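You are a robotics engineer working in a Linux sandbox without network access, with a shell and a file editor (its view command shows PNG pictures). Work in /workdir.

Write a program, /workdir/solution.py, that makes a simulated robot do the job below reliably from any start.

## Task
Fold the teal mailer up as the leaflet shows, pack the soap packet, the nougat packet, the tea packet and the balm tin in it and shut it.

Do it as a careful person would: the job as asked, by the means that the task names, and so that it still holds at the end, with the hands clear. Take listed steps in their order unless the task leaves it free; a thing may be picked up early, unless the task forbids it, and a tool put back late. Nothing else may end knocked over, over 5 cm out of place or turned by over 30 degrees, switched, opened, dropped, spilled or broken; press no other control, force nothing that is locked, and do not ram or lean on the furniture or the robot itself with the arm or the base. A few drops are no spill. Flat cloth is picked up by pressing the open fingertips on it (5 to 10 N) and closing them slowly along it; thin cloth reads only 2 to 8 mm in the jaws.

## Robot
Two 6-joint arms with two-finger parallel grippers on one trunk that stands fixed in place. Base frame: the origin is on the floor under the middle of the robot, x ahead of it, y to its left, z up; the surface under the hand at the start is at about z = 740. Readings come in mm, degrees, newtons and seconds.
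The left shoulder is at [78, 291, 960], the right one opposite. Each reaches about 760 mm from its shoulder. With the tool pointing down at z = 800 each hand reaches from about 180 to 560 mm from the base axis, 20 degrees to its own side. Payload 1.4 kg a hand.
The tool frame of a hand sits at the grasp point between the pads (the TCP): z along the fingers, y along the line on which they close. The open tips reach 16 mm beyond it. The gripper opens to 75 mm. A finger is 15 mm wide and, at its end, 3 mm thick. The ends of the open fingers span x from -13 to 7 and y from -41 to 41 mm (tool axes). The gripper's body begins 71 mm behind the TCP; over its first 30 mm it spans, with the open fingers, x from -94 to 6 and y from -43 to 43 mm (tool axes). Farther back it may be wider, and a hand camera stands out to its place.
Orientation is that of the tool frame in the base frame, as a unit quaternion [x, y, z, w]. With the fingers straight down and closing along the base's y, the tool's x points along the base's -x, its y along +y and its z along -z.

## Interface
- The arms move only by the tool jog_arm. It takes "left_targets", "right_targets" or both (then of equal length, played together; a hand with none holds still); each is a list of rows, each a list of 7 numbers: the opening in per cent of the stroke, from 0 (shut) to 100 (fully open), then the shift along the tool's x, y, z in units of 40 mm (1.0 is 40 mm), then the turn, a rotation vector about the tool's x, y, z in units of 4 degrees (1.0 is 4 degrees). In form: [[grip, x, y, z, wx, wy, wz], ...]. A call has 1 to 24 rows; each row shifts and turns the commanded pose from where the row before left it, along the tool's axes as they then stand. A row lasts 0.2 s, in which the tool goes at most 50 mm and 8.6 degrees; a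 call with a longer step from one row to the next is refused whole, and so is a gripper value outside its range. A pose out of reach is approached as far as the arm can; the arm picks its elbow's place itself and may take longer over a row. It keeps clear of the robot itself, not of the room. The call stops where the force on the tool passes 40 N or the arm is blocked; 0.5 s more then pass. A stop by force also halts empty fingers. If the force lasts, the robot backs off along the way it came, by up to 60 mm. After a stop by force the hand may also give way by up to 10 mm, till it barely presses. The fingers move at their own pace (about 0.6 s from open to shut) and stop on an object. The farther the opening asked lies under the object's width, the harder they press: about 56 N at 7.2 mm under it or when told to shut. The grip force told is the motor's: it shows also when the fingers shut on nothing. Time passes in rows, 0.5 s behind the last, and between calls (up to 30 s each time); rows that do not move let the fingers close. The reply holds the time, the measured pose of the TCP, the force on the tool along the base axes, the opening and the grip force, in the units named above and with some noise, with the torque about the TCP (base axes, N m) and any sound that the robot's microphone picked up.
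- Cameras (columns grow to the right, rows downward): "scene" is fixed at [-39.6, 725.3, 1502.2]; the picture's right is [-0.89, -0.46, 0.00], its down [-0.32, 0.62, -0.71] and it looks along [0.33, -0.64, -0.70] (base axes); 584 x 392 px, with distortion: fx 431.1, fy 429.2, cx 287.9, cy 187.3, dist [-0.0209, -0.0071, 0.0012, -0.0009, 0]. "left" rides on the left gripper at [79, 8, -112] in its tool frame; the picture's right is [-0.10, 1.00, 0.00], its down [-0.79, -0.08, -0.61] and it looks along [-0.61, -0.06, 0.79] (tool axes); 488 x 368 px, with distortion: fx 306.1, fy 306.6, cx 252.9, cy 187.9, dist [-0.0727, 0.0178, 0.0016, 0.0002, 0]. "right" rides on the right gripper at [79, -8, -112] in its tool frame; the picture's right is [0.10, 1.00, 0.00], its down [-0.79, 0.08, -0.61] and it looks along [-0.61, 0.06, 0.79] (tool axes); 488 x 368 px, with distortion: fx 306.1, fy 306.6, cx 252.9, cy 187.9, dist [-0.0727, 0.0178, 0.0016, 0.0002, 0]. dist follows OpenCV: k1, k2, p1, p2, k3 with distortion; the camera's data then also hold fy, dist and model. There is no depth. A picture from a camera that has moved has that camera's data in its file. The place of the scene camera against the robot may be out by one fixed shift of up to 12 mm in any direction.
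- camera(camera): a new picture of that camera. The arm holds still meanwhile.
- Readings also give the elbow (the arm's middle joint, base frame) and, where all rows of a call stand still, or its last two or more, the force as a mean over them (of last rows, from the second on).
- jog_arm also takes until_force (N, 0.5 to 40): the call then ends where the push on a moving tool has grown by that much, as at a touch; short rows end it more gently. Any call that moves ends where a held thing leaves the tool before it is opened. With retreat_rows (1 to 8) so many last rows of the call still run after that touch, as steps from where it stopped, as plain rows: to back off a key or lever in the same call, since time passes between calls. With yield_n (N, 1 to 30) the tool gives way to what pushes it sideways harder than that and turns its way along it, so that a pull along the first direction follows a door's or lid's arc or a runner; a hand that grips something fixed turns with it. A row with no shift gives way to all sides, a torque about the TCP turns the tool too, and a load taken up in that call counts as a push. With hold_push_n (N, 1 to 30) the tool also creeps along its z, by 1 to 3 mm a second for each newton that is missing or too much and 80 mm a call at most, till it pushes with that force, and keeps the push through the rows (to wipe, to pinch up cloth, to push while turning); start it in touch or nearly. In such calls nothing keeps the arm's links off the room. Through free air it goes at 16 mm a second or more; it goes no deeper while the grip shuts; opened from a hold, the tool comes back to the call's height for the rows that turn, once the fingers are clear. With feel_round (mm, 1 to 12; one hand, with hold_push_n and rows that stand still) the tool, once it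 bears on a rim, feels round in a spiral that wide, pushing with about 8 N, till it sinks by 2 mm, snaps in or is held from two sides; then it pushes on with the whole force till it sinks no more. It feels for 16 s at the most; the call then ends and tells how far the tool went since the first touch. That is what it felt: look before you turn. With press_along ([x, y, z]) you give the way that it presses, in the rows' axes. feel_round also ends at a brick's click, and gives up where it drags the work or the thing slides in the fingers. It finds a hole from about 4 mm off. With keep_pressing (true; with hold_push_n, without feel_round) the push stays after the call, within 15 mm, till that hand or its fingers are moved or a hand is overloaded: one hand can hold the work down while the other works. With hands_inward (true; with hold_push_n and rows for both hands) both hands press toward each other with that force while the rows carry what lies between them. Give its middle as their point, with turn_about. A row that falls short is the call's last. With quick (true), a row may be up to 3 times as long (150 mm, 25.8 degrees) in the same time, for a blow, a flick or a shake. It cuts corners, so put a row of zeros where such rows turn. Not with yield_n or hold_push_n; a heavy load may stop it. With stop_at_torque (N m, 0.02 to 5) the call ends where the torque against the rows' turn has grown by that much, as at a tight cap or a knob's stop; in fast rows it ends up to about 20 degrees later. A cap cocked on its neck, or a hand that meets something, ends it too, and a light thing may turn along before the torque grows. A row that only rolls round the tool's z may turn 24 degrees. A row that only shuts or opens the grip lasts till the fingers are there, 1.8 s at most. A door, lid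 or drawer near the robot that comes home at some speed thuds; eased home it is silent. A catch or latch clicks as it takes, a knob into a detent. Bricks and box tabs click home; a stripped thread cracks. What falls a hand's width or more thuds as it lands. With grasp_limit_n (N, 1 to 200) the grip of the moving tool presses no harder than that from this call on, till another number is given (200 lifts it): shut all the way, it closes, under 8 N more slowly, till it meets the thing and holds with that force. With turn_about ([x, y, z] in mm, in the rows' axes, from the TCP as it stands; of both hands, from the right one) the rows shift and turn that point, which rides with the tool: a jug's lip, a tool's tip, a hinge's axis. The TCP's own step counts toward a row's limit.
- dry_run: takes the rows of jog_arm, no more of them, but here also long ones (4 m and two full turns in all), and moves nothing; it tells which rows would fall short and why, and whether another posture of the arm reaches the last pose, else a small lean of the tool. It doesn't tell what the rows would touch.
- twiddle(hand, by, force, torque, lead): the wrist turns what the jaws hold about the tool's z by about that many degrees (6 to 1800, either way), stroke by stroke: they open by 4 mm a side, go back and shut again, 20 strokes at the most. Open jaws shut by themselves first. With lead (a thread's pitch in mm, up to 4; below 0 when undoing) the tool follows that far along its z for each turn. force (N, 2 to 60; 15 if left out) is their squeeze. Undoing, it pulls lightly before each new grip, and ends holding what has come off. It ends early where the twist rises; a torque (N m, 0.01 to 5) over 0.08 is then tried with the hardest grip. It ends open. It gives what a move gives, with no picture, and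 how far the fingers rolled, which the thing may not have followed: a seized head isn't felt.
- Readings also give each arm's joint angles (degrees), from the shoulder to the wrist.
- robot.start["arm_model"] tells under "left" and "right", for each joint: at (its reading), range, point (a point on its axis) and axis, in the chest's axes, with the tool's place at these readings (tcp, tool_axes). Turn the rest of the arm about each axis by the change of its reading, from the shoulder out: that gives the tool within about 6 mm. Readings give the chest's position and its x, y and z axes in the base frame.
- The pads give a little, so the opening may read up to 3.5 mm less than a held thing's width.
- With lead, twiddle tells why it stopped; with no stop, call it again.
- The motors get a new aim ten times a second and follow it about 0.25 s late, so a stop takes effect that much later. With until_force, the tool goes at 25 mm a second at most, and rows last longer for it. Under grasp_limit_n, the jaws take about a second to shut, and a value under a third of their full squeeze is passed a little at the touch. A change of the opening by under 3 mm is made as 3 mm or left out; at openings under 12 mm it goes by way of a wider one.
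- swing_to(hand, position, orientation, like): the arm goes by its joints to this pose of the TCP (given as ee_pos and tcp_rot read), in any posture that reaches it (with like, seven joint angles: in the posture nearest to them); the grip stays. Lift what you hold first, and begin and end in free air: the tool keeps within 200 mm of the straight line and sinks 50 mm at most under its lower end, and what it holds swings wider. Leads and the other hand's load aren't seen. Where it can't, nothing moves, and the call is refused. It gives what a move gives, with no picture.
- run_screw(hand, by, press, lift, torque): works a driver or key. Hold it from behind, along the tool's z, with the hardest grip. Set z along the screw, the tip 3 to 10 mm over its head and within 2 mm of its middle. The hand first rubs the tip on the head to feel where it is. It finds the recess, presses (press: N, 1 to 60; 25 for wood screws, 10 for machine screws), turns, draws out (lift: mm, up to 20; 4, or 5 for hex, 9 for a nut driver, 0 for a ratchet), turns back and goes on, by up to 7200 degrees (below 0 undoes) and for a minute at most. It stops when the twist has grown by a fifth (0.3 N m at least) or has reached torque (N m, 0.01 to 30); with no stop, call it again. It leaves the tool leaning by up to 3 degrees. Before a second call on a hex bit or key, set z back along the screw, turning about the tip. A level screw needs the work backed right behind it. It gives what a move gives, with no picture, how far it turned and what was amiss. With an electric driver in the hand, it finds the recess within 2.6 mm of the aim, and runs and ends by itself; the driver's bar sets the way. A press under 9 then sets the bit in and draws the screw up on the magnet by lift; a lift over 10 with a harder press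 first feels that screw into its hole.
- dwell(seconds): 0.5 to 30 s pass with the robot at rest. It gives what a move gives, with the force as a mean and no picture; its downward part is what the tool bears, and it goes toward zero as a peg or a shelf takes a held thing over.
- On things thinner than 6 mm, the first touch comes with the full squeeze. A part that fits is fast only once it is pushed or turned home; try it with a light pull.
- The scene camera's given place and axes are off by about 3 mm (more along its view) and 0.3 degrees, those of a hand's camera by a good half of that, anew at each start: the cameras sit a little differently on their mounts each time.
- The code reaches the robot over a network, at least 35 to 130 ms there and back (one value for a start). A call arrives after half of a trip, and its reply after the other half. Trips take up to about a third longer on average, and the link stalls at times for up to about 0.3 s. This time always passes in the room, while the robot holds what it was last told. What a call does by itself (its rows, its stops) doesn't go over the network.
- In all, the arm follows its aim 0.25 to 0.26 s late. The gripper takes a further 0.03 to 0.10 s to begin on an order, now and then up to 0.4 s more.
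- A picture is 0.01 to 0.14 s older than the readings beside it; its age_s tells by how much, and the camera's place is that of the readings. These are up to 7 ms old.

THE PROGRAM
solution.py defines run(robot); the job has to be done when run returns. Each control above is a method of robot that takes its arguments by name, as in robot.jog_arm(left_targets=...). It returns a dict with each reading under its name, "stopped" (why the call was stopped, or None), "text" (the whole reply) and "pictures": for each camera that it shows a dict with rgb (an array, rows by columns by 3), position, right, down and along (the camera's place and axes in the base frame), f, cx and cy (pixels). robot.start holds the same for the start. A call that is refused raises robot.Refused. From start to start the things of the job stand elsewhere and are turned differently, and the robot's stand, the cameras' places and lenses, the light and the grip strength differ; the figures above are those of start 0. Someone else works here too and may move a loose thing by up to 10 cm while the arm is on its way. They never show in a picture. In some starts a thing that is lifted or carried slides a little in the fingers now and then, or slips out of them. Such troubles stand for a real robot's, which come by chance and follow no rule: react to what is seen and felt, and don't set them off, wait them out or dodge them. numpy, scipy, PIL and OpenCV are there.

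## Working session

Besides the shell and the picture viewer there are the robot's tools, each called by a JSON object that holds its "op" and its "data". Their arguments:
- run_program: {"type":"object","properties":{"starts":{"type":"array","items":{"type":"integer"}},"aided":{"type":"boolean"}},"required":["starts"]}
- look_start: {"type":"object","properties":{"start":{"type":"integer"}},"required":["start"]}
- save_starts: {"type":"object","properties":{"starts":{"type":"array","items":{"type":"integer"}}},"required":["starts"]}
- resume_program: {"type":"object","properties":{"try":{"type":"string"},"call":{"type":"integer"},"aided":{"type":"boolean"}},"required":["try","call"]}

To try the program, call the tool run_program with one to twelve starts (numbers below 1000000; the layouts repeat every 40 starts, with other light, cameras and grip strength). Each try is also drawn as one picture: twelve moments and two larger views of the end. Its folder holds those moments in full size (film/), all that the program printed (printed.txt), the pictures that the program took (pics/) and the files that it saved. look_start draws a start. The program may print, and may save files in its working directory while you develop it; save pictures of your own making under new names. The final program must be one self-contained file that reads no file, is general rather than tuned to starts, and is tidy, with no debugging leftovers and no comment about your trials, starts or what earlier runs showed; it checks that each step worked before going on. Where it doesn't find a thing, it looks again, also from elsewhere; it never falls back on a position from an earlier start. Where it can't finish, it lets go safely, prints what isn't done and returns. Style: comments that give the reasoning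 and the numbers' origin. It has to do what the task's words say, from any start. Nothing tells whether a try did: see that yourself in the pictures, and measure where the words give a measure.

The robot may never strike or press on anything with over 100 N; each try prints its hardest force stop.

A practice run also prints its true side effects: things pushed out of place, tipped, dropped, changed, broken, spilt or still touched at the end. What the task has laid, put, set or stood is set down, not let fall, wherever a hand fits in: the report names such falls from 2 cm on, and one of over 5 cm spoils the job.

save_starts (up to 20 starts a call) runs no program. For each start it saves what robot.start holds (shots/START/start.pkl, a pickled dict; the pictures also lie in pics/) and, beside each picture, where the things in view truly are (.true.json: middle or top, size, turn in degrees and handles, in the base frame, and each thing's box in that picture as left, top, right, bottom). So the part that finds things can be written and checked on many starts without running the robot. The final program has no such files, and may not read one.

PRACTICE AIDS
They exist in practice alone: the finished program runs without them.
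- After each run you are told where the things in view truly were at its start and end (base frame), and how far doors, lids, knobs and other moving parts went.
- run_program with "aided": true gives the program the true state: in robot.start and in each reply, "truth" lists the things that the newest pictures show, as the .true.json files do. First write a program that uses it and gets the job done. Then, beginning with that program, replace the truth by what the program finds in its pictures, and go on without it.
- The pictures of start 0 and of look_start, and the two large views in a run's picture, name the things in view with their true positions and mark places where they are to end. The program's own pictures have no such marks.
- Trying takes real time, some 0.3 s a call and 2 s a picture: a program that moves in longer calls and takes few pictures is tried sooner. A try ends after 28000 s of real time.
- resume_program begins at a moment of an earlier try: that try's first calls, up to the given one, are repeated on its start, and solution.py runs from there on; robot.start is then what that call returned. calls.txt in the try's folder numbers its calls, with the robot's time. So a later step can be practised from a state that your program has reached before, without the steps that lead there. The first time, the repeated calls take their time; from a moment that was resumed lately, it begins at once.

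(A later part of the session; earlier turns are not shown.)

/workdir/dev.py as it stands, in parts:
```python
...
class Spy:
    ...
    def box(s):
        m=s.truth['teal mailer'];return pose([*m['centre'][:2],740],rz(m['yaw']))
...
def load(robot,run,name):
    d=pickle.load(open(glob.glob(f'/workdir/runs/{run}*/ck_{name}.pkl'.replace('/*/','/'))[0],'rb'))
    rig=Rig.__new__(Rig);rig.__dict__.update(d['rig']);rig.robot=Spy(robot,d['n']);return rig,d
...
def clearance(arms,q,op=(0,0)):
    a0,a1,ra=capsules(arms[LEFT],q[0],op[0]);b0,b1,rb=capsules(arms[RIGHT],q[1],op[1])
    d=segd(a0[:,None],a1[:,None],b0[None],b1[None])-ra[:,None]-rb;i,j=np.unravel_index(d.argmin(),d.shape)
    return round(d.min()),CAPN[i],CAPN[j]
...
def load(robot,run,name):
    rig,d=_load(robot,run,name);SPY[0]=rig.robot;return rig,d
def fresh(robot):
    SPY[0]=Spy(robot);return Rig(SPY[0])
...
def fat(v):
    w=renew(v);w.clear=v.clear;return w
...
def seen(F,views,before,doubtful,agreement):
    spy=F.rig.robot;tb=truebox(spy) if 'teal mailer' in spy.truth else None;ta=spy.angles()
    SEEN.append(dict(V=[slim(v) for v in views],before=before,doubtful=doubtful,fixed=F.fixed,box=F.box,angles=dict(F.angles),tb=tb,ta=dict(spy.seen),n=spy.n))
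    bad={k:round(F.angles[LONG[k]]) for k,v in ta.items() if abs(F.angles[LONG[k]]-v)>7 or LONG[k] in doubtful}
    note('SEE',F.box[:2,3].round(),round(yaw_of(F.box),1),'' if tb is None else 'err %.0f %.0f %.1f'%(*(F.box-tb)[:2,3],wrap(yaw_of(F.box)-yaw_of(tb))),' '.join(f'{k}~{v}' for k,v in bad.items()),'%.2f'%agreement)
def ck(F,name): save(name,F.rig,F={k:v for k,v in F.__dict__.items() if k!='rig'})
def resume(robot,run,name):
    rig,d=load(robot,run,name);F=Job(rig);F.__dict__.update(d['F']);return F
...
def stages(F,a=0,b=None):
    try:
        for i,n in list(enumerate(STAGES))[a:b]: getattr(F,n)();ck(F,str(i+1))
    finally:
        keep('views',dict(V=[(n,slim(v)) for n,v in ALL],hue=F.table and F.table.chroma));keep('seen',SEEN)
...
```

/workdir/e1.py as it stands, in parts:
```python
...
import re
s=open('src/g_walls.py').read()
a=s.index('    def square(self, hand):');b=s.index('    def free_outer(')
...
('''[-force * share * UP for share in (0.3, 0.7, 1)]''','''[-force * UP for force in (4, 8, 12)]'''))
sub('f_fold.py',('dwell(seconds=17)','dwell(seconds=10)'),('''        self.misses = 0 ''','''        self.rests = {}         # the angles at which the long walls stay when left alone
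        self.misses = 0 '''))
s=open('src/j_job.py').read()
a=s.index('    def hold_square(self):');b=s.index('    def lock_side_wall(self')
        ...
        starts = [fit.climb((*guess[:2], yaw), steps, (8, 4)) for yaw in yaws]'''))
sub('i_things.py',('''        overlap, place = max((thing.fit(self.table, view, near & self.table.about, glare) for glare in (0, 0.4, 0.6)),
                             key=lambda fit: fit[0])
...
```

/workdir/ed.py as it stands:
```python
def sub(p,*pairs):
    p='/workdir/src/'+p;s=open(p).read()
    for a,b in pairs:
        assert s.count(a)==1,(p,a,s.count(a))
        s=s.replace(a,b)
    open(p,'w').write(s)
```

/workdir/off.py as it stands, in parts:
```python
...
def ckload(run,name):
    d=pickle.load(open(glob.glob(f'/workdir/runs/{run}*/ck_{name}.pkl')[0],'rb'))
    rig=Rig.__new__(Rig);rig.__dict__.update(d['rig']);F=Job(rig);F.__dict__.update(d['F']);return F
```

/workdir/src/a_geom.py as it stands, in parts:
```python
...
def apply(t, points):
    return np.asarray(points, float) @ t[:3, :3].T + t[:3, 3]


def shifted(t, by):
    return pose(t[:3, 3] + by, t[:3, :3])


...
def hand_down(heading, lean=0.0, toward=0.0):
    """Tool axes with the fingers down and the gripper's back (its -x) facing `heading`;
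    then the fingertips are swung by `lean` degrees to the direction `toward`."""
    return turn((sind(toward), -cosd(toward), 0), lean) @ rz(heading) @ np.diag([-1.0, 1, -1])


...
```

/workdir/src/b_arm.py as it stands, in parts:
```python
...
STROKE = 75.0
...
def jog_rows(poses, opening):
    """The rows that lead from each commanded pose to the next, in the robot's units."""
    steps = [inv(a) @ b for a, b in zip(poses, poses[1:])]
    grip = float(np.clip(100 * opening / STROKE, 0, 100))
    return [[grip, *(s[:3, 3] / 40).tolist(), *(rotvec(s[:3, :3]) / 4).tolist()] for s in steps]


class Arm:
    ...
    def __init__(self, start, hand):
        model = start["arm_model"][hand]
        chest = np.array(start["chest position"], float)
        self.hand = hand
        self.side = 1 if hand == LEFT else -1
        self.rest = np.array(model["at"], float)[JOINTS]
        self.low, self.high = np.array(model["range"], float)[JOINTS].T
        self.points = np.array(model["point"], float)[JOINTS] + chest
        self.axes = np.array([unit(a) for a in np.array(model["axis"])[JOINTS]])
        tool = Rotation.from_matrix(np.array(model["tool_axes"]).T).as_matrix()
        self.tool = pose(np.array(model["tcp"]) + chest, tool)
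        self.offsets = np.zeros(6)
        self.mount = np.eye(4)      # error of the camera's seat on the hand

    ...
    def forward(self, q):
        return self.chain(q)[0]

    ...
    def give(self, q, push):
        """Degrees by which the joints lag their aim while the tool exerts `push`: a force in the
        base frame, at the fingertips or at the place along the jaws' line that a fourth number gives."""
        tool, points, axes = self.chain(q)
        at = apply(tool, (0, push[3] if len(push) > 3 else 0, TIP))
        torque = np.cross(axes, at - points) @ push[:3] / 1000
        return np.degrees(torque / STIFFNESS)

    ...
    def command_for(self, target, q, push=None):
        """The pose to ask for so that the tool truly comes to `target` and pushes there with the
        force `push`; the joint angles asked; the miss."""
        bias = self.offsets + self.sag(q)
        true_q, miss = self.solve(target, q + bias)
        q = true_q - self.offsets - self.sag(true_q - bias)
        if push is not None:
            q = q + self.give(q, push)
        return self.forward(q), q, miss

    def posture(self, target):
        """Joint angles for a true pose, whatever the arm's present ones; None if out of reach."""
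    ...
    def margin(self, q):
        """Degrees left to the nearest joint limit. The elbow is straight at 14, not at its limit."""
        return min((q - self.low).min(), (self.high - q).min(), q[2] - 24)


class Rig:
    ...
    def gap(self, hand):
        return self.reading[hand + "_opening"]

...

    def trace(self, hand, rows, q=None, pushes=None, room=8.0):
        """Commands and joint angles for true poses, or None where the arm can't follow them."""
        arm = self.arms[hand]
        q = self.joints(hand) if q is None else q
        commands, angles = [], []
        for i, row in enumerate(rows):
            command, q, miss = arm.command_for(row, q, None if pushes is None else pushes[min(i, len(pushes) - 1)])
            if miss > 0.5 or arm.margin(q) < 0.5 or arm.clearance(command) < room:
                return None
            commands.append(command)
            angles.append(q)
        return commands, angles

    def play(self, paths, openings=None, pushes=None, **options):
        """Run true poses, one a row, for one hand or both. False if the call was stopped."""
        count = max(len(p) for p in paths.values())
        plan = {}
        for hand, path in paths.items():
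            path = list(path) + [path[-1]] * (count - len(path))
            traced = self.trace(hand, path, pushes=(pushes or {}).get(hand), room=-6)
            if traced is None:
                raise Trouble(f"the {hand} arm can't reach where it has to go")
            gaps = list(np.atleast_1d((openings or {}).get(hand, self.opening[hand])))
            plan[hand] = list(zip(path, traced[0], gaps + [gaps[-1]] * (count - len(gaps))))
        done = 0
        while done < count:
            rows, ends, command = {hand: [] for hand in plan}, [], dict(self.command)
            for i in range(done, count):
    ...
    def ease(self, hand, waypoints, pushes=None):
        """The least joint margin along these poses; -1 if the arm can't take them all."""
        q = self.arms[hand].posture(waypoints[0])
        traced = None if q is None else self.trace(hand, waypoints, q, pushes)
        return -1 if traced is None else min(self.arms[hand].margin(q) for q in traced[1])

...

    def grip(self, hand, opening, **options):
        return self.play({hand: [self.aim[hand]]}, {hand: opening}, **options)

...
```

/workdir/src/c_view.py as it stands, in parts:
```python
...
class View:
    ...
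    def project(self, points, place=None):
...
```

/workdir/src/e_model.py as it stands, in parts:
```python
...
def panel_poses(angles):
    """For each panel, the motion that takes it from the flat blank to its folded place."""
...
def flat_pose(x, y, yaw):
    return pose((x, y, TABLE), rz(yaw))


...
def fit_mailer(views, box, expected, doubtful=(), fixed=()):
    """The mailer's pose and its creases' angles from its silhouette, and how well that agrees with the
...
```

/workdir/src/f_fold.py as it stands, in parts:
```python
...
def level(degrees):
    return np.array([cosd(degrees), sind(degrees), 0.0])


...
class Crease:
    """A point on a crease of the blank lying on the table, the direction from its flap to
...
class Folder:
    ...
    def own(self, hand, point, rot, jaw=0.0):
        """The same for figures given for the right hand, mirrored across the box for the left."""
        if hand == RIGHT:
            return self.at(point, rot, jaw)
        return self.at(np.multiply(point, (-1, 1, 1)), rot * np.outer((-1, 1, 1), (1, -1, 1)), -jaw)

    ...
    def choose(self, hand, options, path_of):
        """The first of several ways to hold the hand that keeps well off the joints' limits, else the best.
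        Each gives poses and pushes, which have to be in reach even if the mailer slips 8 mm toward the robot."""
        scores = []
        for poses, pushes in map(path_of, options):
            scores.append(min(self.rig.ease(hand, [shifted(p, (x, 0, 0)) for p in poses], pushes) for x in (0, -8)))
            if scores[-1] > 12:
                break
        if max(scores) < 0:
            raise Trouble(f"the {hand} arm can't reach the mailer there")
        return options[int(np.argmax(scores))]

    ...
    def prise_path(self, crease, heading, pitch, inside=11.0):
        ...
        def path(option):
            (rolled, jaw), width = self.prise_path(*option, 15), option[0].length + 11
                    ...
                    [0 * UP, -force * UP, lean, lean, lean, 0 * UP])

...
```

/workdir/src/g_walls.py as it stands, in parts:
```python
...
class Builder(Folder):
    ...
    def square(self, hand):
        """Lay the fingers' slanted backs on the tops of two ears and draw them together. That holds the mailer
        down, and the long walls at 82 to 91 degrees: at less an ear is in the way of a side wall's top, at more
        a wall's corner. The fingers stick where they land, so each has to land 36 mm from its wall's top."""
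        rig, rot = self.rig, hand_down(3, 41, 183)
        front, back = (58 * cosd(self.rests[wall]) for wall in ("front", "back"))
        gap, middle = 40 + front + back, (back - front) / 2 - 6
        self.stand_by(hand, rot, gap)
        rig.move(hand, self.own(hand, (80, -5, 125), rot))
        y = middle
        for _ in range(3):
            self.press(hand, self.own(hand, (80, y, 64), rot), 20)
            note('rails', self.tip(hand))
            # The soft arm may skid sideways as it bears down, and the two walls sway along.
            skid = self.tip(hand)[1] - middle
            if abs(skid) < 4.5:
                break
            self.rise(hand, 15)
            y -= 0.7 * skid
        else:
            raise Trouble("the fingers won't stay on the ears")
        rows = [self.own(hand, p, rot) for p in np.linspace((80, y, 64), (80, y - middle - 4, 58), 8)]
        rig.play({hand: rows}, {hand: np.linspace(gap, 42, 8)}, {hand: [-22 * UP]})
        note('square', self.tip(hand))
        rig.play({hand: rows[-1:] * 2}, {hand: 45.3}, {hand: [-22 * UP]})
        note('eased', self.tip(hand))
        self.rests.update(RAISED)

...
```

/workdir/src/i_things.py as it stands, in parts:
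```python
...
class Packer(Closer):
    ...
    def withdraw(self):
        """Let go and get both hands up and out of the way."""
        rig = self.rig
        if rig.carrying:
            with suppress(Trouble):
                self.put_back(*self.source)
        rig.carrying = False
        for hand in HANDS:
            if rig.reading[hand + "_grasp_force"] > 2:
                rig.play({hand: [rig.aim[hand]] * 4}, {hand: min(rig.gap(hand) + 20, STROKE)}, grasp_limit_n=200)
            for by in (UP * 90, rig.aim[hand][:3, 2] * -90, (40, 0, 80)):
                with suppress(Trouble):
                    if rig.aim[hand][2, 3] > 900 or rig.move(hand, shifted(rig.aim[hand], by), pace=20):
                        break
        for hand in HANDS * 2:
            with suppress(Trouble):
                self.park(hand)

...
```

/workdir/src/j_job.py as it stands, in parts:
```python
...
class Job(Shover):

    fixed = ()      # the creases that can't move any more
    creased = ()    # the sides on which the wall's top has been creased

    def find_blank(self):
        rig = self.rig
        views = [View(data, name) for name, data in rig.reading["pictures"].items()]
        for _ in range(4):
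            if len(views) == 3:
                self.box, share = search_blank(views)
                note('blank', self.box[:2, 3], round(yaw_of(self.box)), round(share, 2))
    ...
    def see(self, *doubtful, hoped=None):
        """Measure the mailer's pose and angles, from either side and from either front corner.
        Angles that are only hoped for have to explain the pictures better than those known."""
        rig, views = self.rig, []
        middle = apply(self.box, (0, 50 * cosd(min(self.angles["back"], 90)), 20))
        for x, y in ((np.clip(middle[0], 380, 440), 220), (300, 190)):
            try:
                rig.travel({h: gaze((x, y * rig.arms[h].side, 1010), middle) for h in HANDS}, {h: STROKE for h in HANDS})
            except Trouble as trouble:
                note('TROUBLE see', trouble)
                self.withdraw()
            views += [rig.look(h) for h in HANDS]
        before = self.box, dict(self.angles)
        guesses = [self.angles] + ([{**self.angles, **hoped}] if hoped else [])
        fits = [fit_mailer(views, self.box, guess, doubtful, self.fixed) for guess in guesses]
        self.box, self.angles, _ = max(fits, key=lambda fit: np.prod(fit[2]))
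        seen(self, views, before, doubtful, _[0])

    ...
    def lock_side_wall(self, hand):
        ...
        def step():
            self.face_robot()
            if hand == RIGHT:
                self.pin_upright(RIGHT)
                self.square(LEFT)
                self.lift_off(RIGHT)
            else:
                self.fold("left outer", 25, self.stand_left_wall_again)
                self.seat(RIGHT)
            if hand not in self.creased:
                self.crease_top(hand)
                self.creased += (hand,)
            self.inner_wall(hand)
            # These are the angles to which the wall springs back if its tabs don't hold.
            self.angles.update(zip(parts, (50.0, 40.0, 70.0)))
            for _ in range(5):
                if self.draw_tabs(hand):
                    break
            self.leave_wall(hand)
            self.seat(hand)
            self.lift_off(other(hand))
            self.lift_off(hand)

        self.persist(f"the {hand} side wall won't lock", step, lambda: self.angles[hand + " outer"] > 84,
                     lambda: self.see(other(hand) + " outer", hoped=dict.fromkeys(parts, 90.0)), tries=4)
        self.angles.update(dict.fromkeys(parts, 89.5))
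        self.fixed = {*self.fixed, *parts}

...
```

```bash
cd /workdir; for d in runs/117_*; do echo -n "${d#runs/117_} "; grep -m3 -E '^(rails|square|eased)' $d/log.txt | sed -E 's/\] \[[^]]*\]/]/; s/#[0-9]+ //; s/\b(l|r)[a-z]+=-?[0-9]+ ?//g; s/ +/ /g' | tr '\n' ' '; echo; done | grep rails | cut -c1-150; grep -A14 "ck 4" runs/117_start86/log.txt | cut -c1-130; grep -B3 "ck 4" runs/117_start86/log.txt | cut -c1-130; grep -A6 "arm was stopped" -B5 runs/117_start82/log.txt | cut -c1-200; cat src/e_model.py; cat src/k_run.py
```

```text
start80 rails [-94.4 -1.2 50.3] | F=80  square [-98.6 -1.1 42.2] | F=92 B=85  eased [-98.3 -1. 42.8] | F=91 B=83  
start81 rails [-91.2 0.2 54.3] | F=78  square [-94.6 -1. 45.8] | F=92 B=88  eased [-94.8 -0.2 47.1] | F=90 B=86  
start82 rails [-91.3 -4.5 51.5] | F=77  square [-95.7 -4.2 42.6] | F=90 B=84  eased [-95.3 -4. 43.9] | F=88 B=83  
start83 rails [-89.2 -5.2 53.4] |  square [-93. -5.4 44.3] | F=90 B=85  eased [-92.8 -4.5 45.8] | F=89 B=83  
start84 rails [-90.6 -5.1 50.4] | F=79  square [-96.1 -3.3 41.7] | F=88 B=85  eased [-96.1 -2.9 42.8] | F=86 B=83  
start85 rails [-91.8 -4.4 50.8] | F=80  square [-94.9 -6. 42.5] | F=92 B=86  eased [-95.4 -6.7 42.3] | F=91 B=84  
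start87 rails [-89.4 -5.8 54.8] |  square [-92.9 -5. 46.3] | F=91 B=86  eased [-92.5 -5. 47.1] | F=90 B=85  
start89 rails [-91.1 -3.2 52.4] | F=79  square [-94.6 -2.8 44.4] | F=91 B=86  eased [-94.6 -2.5 45.5] | F=89 B=84  
start90 rails [-90. -0.7 51.5] | F=76  square [-92.2 -2.2 43.9] | F=90 B=88  eased [-91.8 -1.9 44.8] | F=89 B=87  
start91 rails [-91.2 -5.6 52.1] |  square [-94. -5.3 43.5] | F=85 B=88  eased [-94.1 -5.6 44.5] | F=83 B=85  
== ck 4 at call 248 t=380
  short 4.5 | #250 
  short 0.7 | #251 
prise [ 45.  -56.4] (0, 8) caught 67.3 9.5 | #252 y=-53
   #253 stopped: stopped in row 19 (right hand): the held thing left the tool; the commanded pose is now the measured one
  kept 48.3 0.1 | #256 F=17 y=-49
  off | #258 y=-47
SEE [377. -44.] 6.2 err -6 3 0.4 F~12 0.96 | #268 
  short 4.0 | #270 x=383
  short -0.2 | #271 
prise [ 45.  -56.4] (0, 8) caught 65.0 8.7 | #272 y=-49
TROUBLE the right arm can't reach where it has to go | #272 
SEE [377. -44.] 6.2 err -6 3 0.5 F~12 0.96 | #288 y=-47
  short 3.6 | #290 
  short 0.3 | #291 
== ck 3 at call 203 t=317
blank [384. -40.] 6 0.83 | #209 
calibrated [6, 6] 0.76 [377.4 -48.9] 5.8 | #248 
== ck 4 at call 248 t=380
  see balm tin [ 424. -375.] err [5.  7.4] 0  0.95  | #90 
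aside balm tin 0 0 15 0 to [ 375. -470.] | #91 
  see balm tin [ 423. -374.] err [4. 8.] 0  0.95  | #94 
  grip 45 44.4 6.1 [-2.4  0.6 -2.1] | #101 
   #103 stopped: stopped in row 3 (right hand): the held thing left the tool; the commanded pose is now the measured one
TROUBLE an arm was stopped on its way | #105 
  see balm tin [ 387. -439.] err [6. 7.] 0  0.96  | #114 
  see soap packet [326. 250.] err [-8.  7.] 0  0.97  | #118 
aside soap packet 180 0 15 0 to [480. 470.] | #119 
  see soap packet [325. 251.] err [-8.6  7.6] 1  0.98  | #122 
  grip 40 39.9 5.0 [ 0.4  3.  -1.5] | #127 
  see soap packet [480. 468.] err [-16.  13.] 1  0.95  | #137 
# ------------------------------------------------------- the jointed mailer

def mirrored(polygon):
    return [(-x, y) for x, y in polygon[::-1]]


def whole(half):
    return half + mirrored([p for p in half if p[0]])


def build_panels():
    """Each panel: its parent, a point of its crease, the direction from it to its parent,
    and its anticlockwise outline on the flat blank."""
    panels = {
        "floor": (None, (0, 0), 0, whole([(98.3, -56.4), (98.3, 56.4)])),
        "front": ("floor", (0, -56.4), 90, whole([(0, -104.5), (7, -107.5), (10.5, -114.6), (95, -114.6), (95, -56.4)])),
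        "back": ("floor", (0, 56.4), -90, whole([(95, 56.4), (95, 114.6)])),
        "lid": ("back", (0, 114.6), -90, whole([(87.2, 114.6), (87.2, 224.3)])),
        "tuck": ("lid", (0, 224.3), -90,
                 whole([(81.9, 224.3), (81.9, 256), (78.6, 266.4), (72, 272.6), (62, 275.8)]))}
    ear = [(95, 60), (146.5, 60), (146.5, 97.6), (122, 110.5), (95, 112.5)]
    right = {
        "front ear": ("front", 95, [(x, -y) for x, y in ear[::-1]]),
        "back ear": ("back", 95, ear),
        "outer": ("floor", 98.3, [(98.3, -57.9), (156.3, -57.9), (156.3, 57.9), (98.3, 57.9)]),
        "top": ("outer", 156.3, [(156.3, -57.9), (163, -54), (163, 54), (156.3, 57.9)]),
        "inner": ("top", 163, [(163, -54), (218.8, -50.9), (218.8, 50.9), (163, 54)]),
        "wing": ("lid", 87.2, [(87.2, 117), (99.5, 120.8), (112, 130), (125.5, 147.6), (135, 164.2),
                               (135, 200.4), (87.2, 216.6)])}
    for name, (parent, x, outline) in right.items():
        for side, sign in ((LEFT, -1), (RIGHT, 1)):
            panels[f"{side} {name}"] = (f"{side} {parent}" if parent in right else parent, (sign * x, 0),
                                        90 + 90 * sign, outline if sign > 0 else mirrored(outline))
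    return {name: (parent, np.array([*at, CARD / 2]), inward, np.array(outline, float))
            for name, (parent, at, inward, outline) in panels.items()}


PANELS = build_panels()


def panel_poses(angles):
    """For each panel, the motion that takes it from the flat blank to its folded place."""
    poses = {}
    for name, (parent, at, inward, _) in PANELS.items():
        rot = turn((-sind(inward), cosd(inward), 0), angles.get(name, 0.0))
        poses[name] = poses.get(parent, np.eye(4)) @ pose(at - rot @ at, rot)
    return poses


SLABS = {name: np.array([(x, y, z) for x, y in panel[3] for z in (0, CARD)]) for name, panel in PANELS.items()}
HINGES = list(PANELS)[1:]
# The walls and the lid meet other panels at a right angle; the flaps can fold farther.
FARTHEST = [91 if name.split()[-1] in ("front", "back", "outer", "lid") else 130 for name in HINGES]


def flat_pose(x, y, yaw):
    return pose((x, y, TABLE), rz(yaw))


class Sheets(Silhouette):
    """Card is teal on its faces but brown on its cut edges, so only the face toward a camera counts."""

    def covers(self, x):
        slabs = self.solids_of(x)
        return [view.cover([s[int((view.place[:3, 3] - s[0]) @ (s[1] - s[0]) > 0)::2] for s in slabs])
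                for view in self.views]


def fit_mailer(views, box, expected, doubtful=(), fixed=()):
    """The mailer's pose and its creases' angles from its silhouette, and how well that agrees with the
    pictures. Doubtful creases are searched over their whole range; an angle that makes no difference
    to the silhouette stays as expected."""
    def solids_of(x):
        place = flat_pose(*x[:3])
        return [apply(place @ motion, SLABS[name]) for name, motion in panel_poses(dict(zip(HINGES, x[3:]))).items()]

    def cost(x):
        # A degree off the expected angle has to gain 2 pixels.
        return 2.0 * np.abs(x - prior)[3:].sum() + 100 * np.abs(x[3:] - x[3:].clip(-3, FARTHEST)).sum()

    fit = Sheets(views, [np.clip((v.cool - 0.02) / 0.07, -1, 1) for v in views], solids_of)
    prior = np.r_[box[:2, 3], yaw_of(box), [expected.get(name, 0.0) for name in HINGES]]
    whole_body = np.r_[4, 4, 1.5, np.zeros(len(HINGES))]
    x, _ = fit.climb(prior, whole_body, (8, 3, 1))
    for name in list(doubtful) * 2:
        trials = np.tile(x, (14, 1))
        trials[1:, 3 + HINGES.index(name)] = np.arange(0, 130, 10)
        x = max(trials, key=lambda t: fit.score(t) - cost(t))
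        x, _ = fit.climb(x, whole_body, (1,))
    x, _ = fit.climb(x, np.r_[2, 2, 0.6, [3.0 * (name not in fixed) for name in HINGES]], (2, 1, 0.4), cost)
    return flat_pose(*x[:3]), dict(zip(HINGES, x[3:])), fit.agreement(x)
def run(robot):
    job = Job(Rig(robot))
    steps = [("find the mailer", job.calibrate),
             ("move the things out of the way", job.clear_table),
             ("lay the blank ready", job.line_up),
             ("measure it again", job.calibrate),
             ("stand the back wall up", job.stand_back_wall),
             ("stand the front wall up", job.stand_front_wall),
             ("fold the ears in", job.fold_ears),
             ("stand the outer side walls up", job.stand_outer_walls),
             ("lock the inner walls", job.lock_side_walls),
             ("pack the four things", job.pack_all),
             ("fold the lid's wings", job.fold_wings),
             ("shut the lid", job.close_lid)]
    for index, (_, step) in enumerate(steps):
        # Each step looks at what is done already, so it can be begun a second time.
        for _ in range(2):
            try:
                step()
                break
            except Trouble as trouble:
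                why = str(trouble)
                job.withdraw()
        else:
            print(f"Stopped because {why}. Not done: {', '.join(what for what, _ in steps[index:])}.")
            return
    print("The mailer is folded, packed and shut.")
```

```bash
cd /workdir; cat off.py; cat > t32.py <<'E'
import sys;sys.path.insert(0,'/workdir')
import dev
from dev import *
S=pickle.load(open(f'runs/{sys.argv[1]}/seen.pkl','rb'));s=S[int(sys.argv[2])]
ims=[]
for v in s['V']:
    v=fat(v);im=v.rgb.copy()
    for name,m in panel_poses(s['angles']).items():
        p=v.project(apply(s['box']@m,SLABS[name][::2]));cv2.polylines(im,[np.round(p).astype(np.int32)],True,(255,0,0),1)
    c=np.clip((v.cool-0.02)/0.07,-1,1)*127+128
    ims.append(np.vstack([im[:280],np.repeat(c[:280,:,None],3,2).astype(np.uint8)]))
cv2.imwrite('tmp.png',cv2.resize(np.hstack(ims),None,fx=.75,fy=.75,interpolation=cv2.INTER_AREA)[...,::-1])
E
python t32.py 117_start88 -1
```

```text
from dev import *
def ckload(run,name):
    d=pickle.load(open(glob.glob(f'/workdir/runs/{run}*/ck_{name}.pkl')[0],'rb'))
    rig=Rig.__new__(Rig);rig.__dict__.update(d['rig']);F=Job(rig);F.__dict__.update(d['F']);return F
```

View /workdir/tmp.png

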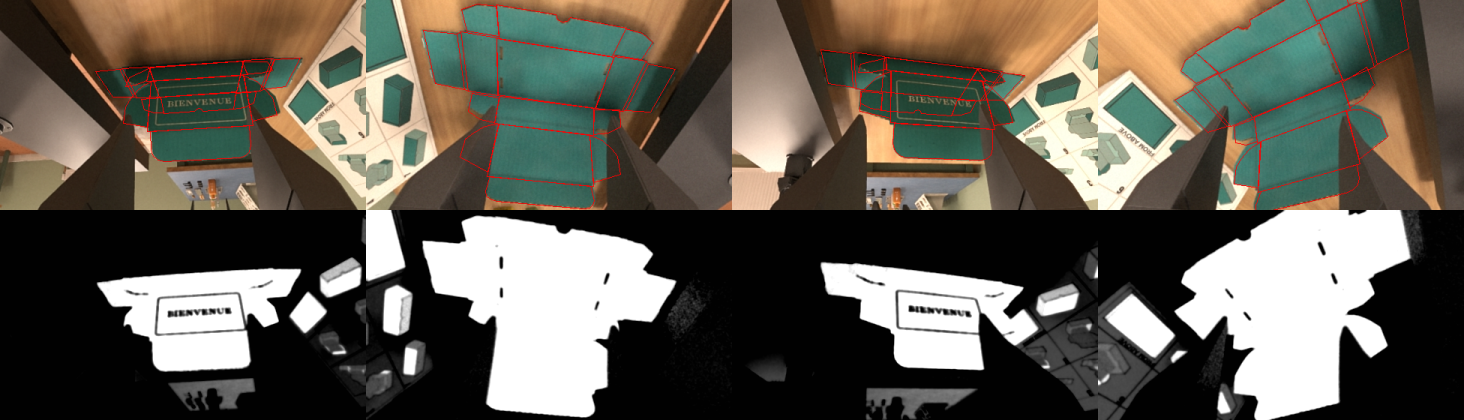

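```bash
cd /workdir; nproc; cat > t33.py <<'E'
import sys;sys.path.insert(0,'/workdir')
import dev,re
from dev import *
from multiprocessing import Pool
def job(d):
    try: S=pickle.load(open(d+'/seen.pkl','rb'))
    except Exception: return ''
    s=next((s for s in S if 'back' in s['doubtful']),None)
    if not s: return ''
    V=[fat(v) for v in s['V']];fx={'lid','left wing','right wing','left back ear','right back ear','left front ear','right front ear'}
    a0={k:0 if k in fx else v for k,v in s['before'][1].items()}
    b,a,_=fit_mailer(V,s['before'][0],a0,s['doubtful'],fx)
    return '%s B%.0f %+.0f>%+.0f'%(d[-2:],s['ta']['B'],s['angles']['back']-s['ta']['B'],a['back']-s['ta']['B'])
with Pool(4) as p: print(' | '.join(p.map(job,sorted(glob.glob('/workdir/runs/11[57]_*')))))
E
timeout 500 python t33.py
cat > t34.py <<'E'
from off import *
F=ckload('117_start86','4');rig=F.rig;F.box=flat_pose(377,-44,6.2);arm=rig.arms[RIGHT]
print(arm.low,arm.high)
for x,h,p in ((45,0,8),(25,0,8),(70,0,8),(45,0,0),(45,0,15),(-45,0,8),(45,180,8),(-45,180,8)):
  c=Crease(x,-56.4,90,58.2);out=[]
  for inside,width in ((15,69),(15,62)):
    rolled,jaw=F.prise_path(c,h,p,inside);lean=(*(4*F.box[:3,:3]@level(90)-26*UP),1.1*jaw*width)
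    q=arm.posture(rolled(0,width))
    if q is None: continue
    for a in (-2.5,20,45):
        cmd,q,m=arm.command_for(rolled(a,width),q,lean)
    out.append((q.round(),round(m,1),round(arm.margin(q),1),round(arm.clearance(cmd))))
  print(x,h,p,*out)
E
python t34.py
```

```text
2
 | 48 B84 -1>-2 | 49 B80 +0>-1 | 53 B84 -3>-1 | 54 B79 +1>-0 | 55 B80 -0>-1 | 56 B80 +0>+0 | 59 B78 +2>+0 | 80 B79 -3>-0 | 81 B84 -0>+1 | 82 B79 +1>-2 | 83 B80 -1>-1 | 84 B79 +1>-0 | 85 B82 -2>-2 |  | 87 B82 -3>-2 | 88 B79 -9>-0 | 89 B80 +0>-1 | 90 B79 -0>+1 | 91 B79 -0>-0
[-148.  -88.    2.  -88.    2. -118.] [173. 118. 175.  88. 178. 118.]
45 0 8 (array([ 42.,  84.,  39.,  71., 117.,  44.]), np.float64(0.0), np.float64(15.4), 138) (array([ 42.,  86.,  38.,  71., 117.,  45.]), np.float64(1.3), np.float64(13.5), 137)
25 0 8 (array([ 43.,  78.,  52.,  65., 117.,  46.]), np.float64(0.0), np.float64(23.0), 119) (array([ 44.,  79.,  51.,  65., 117.,  46.]), np.float64(0.0), np.float64(22.8), 119)
70 0 8 (array([ 41.,  91.,  27.,  75., 117.,  42.]), np.float64(71.0), np.float64(3.2), 155) (array([ 41.,  88.,  34.,  71., 117.,  42.]), np.float64(53.4), np.float64(9.7), 151)
45 0 0 (array([ 40.,  89.,  31.,  72., 114.,  45.]), np.float64(97.0), np.float64(6.6), 153) (array([ 41.,  90.,  30.,  72., 114.,  45.]), np.float64(98.0), np.float64(5.7), 152)
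45 0 15 (array([ 44.,  74.,  59.,  58., 119.,  41.]), np.float64(0.0), np.float64(29.7), 116) (array([ 44.,  75.,  58.,  58., 119.,  41.]), np.float64(0.0), np.float64(29.5), 116)
-45 0 8 (array([ 49.,  64.,  77.,  53., 116.,  53.]), np.float64(0.0), np.float64(34.5), 57) (array([ 49.,  65.,  76.,  53., 116.,  53.]), np.float64(0.0), np.float64(34.6), 57)
45 180 8
-45 180 8
```

```bash
cd /workdir; cat > e2.py <<'E'
from ed import sub
sub('b_arm.py',('''        if push is not None:
            q = q + self.give(q, push)
        return self.forward(q), q, miss
''','''        if push is not None:
            q = q + self.give(q, push)
        asked = np.clip(q, self.least + 0.5, self.high - 0.5)
        return self.forward(asked), asked, miss + 2 * np.abs(asked - q).sum()
'''),
('''        self.points = np.array(model["point"]''','''        self.least = np.maximum(self.low, (-360, -360, 24, -360, -360, -360))   # the elbow is straight at 14
        self.points = np.array(model["point"]'''),
('''        """Degrees left to the nearest joint limit. The elbow is straight at 14, not at its limit."""
        return min((q - self.low).min(), (self.high - q).min(), q[2] - 24)''','''        """Degrees left to the nearest joint limit."""
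        return min((q - self.least).min(), (self.high - q).min())'''),
('''    def trace(self, hand, rows, q=None, pushes=None, room=8.0):
        """Commands and joint angles for true poses, or None where the arm can't follow them."""''','''    def trace(self, hand, rows, q=None, pushes=None, room=8.0, slack=0.5):
        """Commands and joint angles for true poses, or None where the arm would miss
        one by more than `slack` or have less than `room` to the robot's body."""'''),
('''            if miss > 0.5 or arm.margin(q) < 0.5 or arm.clearance(command) < room:''','''            if miss > slack or arm.clearance(command) < room:'''),
('''get(hand), room=-6)''','''get(hand), room=-6, slack=7)'''),
('''    def grip(self, hand, opening, **options):''','''    def loosen(self, hand):
        """Open the jaws by 20 mm wherever the hand is."""
        self.opening[hand] = min(self.gap(hand) + 20, STROKE)
        with suppress(self.robot.Refused):
            rows = jog_rows([self.command[hand]] * 5, self.opening[hand])
            self.reading = self.robot.jog_arm(**{hand + "_targets": rows}, grasp_limit_n=200)

    def grip(self, hand, opening, **options):'''))
sub('i_things.py',('''                rig.play({hand: [rig.aim[hand]] * 4}, {hand: min(rig.gap(hand) + 20, STROKE)}, grasp_limit_n=200)
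''','''                rig.loosen(hand)
'''),
('''(UP * 90, rig.aim[hand][:3, 2] * -90, (40, 0, 80)):''','''(UP * 90, rig.aim[hand][:3, 2] * -90, (40, 0, 80), (-40, 0, 80)):'''))
sub('f_fold.py',('''            scores.append(min(self.rig.ease(hand, [shifted(p, (x, 0, 0)) for p in poses], pushes) for x in (0, -8)))
''','''            loaded = min(self.rig.ease(hand, [shifted(p, (x, 0, 0)) for p in poses], pushes) for x in (0, -8))
            scores.append(loaded if loaded < 0 else np.clip(self.rig.ease(hand, poses), 0, loaded))
'''))
sub('g_walls.py',('''        rig, rot = self.rig, hand_down(3, 41, 183)
        front, back''','''        rig, rot = self.rig, rx(-2) @ hand_down(3, 41, 183)
        front, back'''),('(back - front) / 2 - 6','(back - front) / 2 - 5.5'),('y - middle - 4, 58','y - middle - 3.5, 58'))
sub('j_job.py',('''    fixed = ()      # the creases that can't move any more
''','''    # The creases that haven't been touched yet or can't move any more. Left free, they would take up errors of the fit.
    fixed = frozenset(name for name in HINGES if name.split()[-1] in ("lid", "wing", "ear"))
'''),
('''        before = self.box, dict(self.angles)
''','''        before = self.box, dict(self.angles)
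        self.fixed -= set(doubtful)
'''),
('''            for _ in range(5):
                if self.draw_tabs''','''            for _ in range(7):
                if self.draw_tabs'''),
('''        self.fixed = {*self.fixed, *parts}''','''        self.fixed = self.fixed - {"lid"} | set(parts)'''))
E
python e2.py; sed -i 's/^def resume(robot,run,name):/Arm.least=np.array([-148.,-88,24,-88,2,-118])\n&/' dev.py
cat > t35.py <<'E'
from off import *
for r in ('117_start80','117_start85','117_start91'):
  F=ckload(r,'9');rig=F.rig
  for roll in (0,-2):
    out=[]
    for X,Y,yaw in ((430,0,-90),(458,0,-90),(458,20,-90),(458,-20,-90),(458,20,-94.5),(458,-20,-94.5),(458,20,-85.5),(458,-20,-85.5),(430,20,-85.5),(430,-20,-94.5)):
        F.box=flat_pose(X,Y,yaw);rot=rx(roll)@hand_down(3,41,183)
        P=[F.own(LEFT,p,rot) for p in ((200,-70,150),(80,-5,125),(80,-3,64),(80,-3,58))]
        out.append(round(rig.ease(LEFT,P,[0*UP,0*UP,-20*UP,-22*UP])))
    print(r,roll,out)
E
python t35.py; sed -n 50,130p src/h_lid.py
```

```text
117_start80 0 [16, 17, 21, 14, 22, 20, 15, 7, 14, 19]
117_start80 -2 [16, 17, 21, 14, 20, 20, 15, 7, 14, 19]
117_start85 0 [17, 18, 22, 14, 24, 21, 15, 8, 14, 20]
117_start85 -2 [17, 18, 22, 14, 22, 21, 15, 8, 15, 20]
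117_start91 0 [23, 24, 28, 20, 23, 27, 21, 14, 20, 26]
117_start91 -2 [23, 24, 27, 20, 21, 27, 21, 14, 21, 26]
        rig.move(hand, first[0], pace=12)
        rig.grip(hand, 0)
        note('gripped', rig.gap(hand))
        rig.move(hand, *peak, spin=4.5)
        rig.robot.dwell(seconds=hold)
        note('bent', self.tip(hand), apply(inv(self.box) @ peak[-1], (0, 0, TIP)))
        rig.move(hand, *rest)
        rig.grip(hand, 24)
        rig.move(hand, rest[-1] @ back, pace=20)
        note('off')

    def wing(self, hand):
        """Folded nearly flat between the jaws, a wing springs back to just over a right angle."""
        rig, rot = self.rig, hand_down(180, 70, 180)

        def go(keys, pace):
            rows, gaps = [], []
            for a, b in zip(keys, keys[1:]):
                count = int(np.ceil(np.abs(np.subtract(b, a)).max() / pace))
                for x, near, far in np.linspace(a, b, count + 1)[1:]:
                    rows.append(self.own(hand, (x, (near + far) / 2, 112), rot))
                    gaps.append(far - near)
            rig.play({hand: rows + rows[-1:] * 2}, {hand: gaps})
            note('   ', np.round(keys[-1]), self.tip(hand), rig.gap(hand))

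        self.stand_by(hand, hand_down(180, 48, 180), 70)
        self.bend(hand, hand + " wing", (87.2 + 29, 114.6 + 60), hand_down(180, 48, 180), [(0, 0), (0, 110), (0, 58)])
        rig.move(hand, self.own(hand, (165, 45, 135), hand_down(180, 60, 180)), self.own(hand, (140, 56, 112), rot),
                 pace=25, opening=58)
        go([(140, 27, 85), (76, 27, 85)], 6)
        go([(76, 27, 85), (70, 28, 63), (38, 28, 61)], 5)
        go([(38, 28, 61), (38, 45, 58), (38, 55, 55)], 3)
        rig.robot.dwell(seconds=6)
        note('flat',rig.gap(hand),rig.reading[hand+'_grasp_force'])
        go([(38, 53, 56), (38, 42, 58), (42, 39, 59), (68, 39, 59), (85, 31, 63), (125, 31, 63)], 6)
        rig.move(hand, self.own(hand, (170, 20, 150), hand_down(180, 55, 180)), pace=25)
        note('off')

    def tuck(self, hand):
        self.bend(hand, "tuck", (48, 224.3 + 22), hand_down(180, 70, 180), [(0, 12), (-9, 94), (0, 56)], hold=20)

    def astride(self, hand, lid, tuck, gap=None, pitch=None):
        """The pose with one fingertip on the lid and one on the tuck, and the opening for it.
        The farther out the tuck is pushed, the less the lid gives way; but that finger
        has to stay above the front wall."""
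        upper = apply(self.lid_pose(lid, panel="lid"), (-15, 224.3 - 22, -2))
        reach = min(41.0, 109.7 * cosd(lid) - 7)
        span = upper - apply(self.lid_pose(lid, tuck), (-15, 224.3 + reach, -1))
        gap = np.linalg.norm(span) if gap is None else gap
        pitch = np.degrees(np.arctan2(span[2], span[1])) if pitch is None else pitch
        return self.own(hand, upper, rx(pitch) @ hand_down(180, 38, 180), -gap / 2), gap

    def hold_rim(self, hand):
        """Press on a side wall's top from outside, where the lid and its wing can pass the finger."""
        rig, rot = self.rig, rolled_hand(42)
        spot = self.own(hand, (91, -8, 63), rot)
        self.stand_by(hand, rot, 0)
        rig.move(hand, self.own(hand, (115, -10, 95), rot), shifted(spot, UP * 10), pace=25)
        rig.settle(hand, shifted(spot, UP * 10), most=8)
        self.press(hand, shifted(rig.aim[hand], UP * -10), 28)
        note('rim', self.tip(hand), rig.force(hand))

    def shut(self, hand):
        rig = self.rig
        self.hold_rim(other(hand))

        def go(*keys):
            rig.track(hand, [self.astride(hand, *key) for key in keys])

        behind = shifted(self.astride(hand, 0, 0, 0, 15)[0], self.way(hand, (0, 28, 0)))
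        self.stand_by(hand, rx(15) @ hand_down(180, 38, 180), 0)
        rig.move(hand, shifted(behind, self.way(hand, (150, -30, 0))), shifted(behind, self.way(hand, (120, 0, 0))), behind, pace=25)
        go((0, 0, 0, 15), (15, 0, 0, 10), (30, 0, 0, 0), (40, 0, 0, -10), (48, 0, 0, -10),
           (48, 60), (48, 72), (48, 84), (48, 95), (49, 105), (50, 115), (56, 115), (62, 114), (68, 112), (73, 110),
           (78, 106))
        self.lift_off(other(hand))
        rows = [self.astride(hand, lid, 0, 45, 6)[0] for lid in np.r_[78:92:2, 91, 91]]
        rig.play({hand: rows}, {hand: 45}, {hand: [(*self.way(hand, (0, -1, -force)), 22 * rig.arms[hand].side)
                                                   for force in (3, 4, 5, 6, 8, 10)]})
        note('pressed', rig.force(hand), self.tip(hand, 22 * rig.arms[hand].side))
        self.rise(hand)
```

```bash
cd /workdir; cat >> dev.py <<'E'
def spoil(F):
    """makes the first try at the right lock fail, to practise the second"""
    real=Job.draw_tabs;n=[0]
    def draw(self,hand):
        n[0]+=1
        return real(self,hand) if n[0]>7 else False
    Job.draw_tabs=draw
    return F
E
cat > solution.py <<'E'
import sys;sys.path.insert(0,'/workdir')
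from dev import *
@guarded
def run(robot):
    stages(spoil(Job(fresh(robot))),0,10)
E
```

```text
(no output)
```

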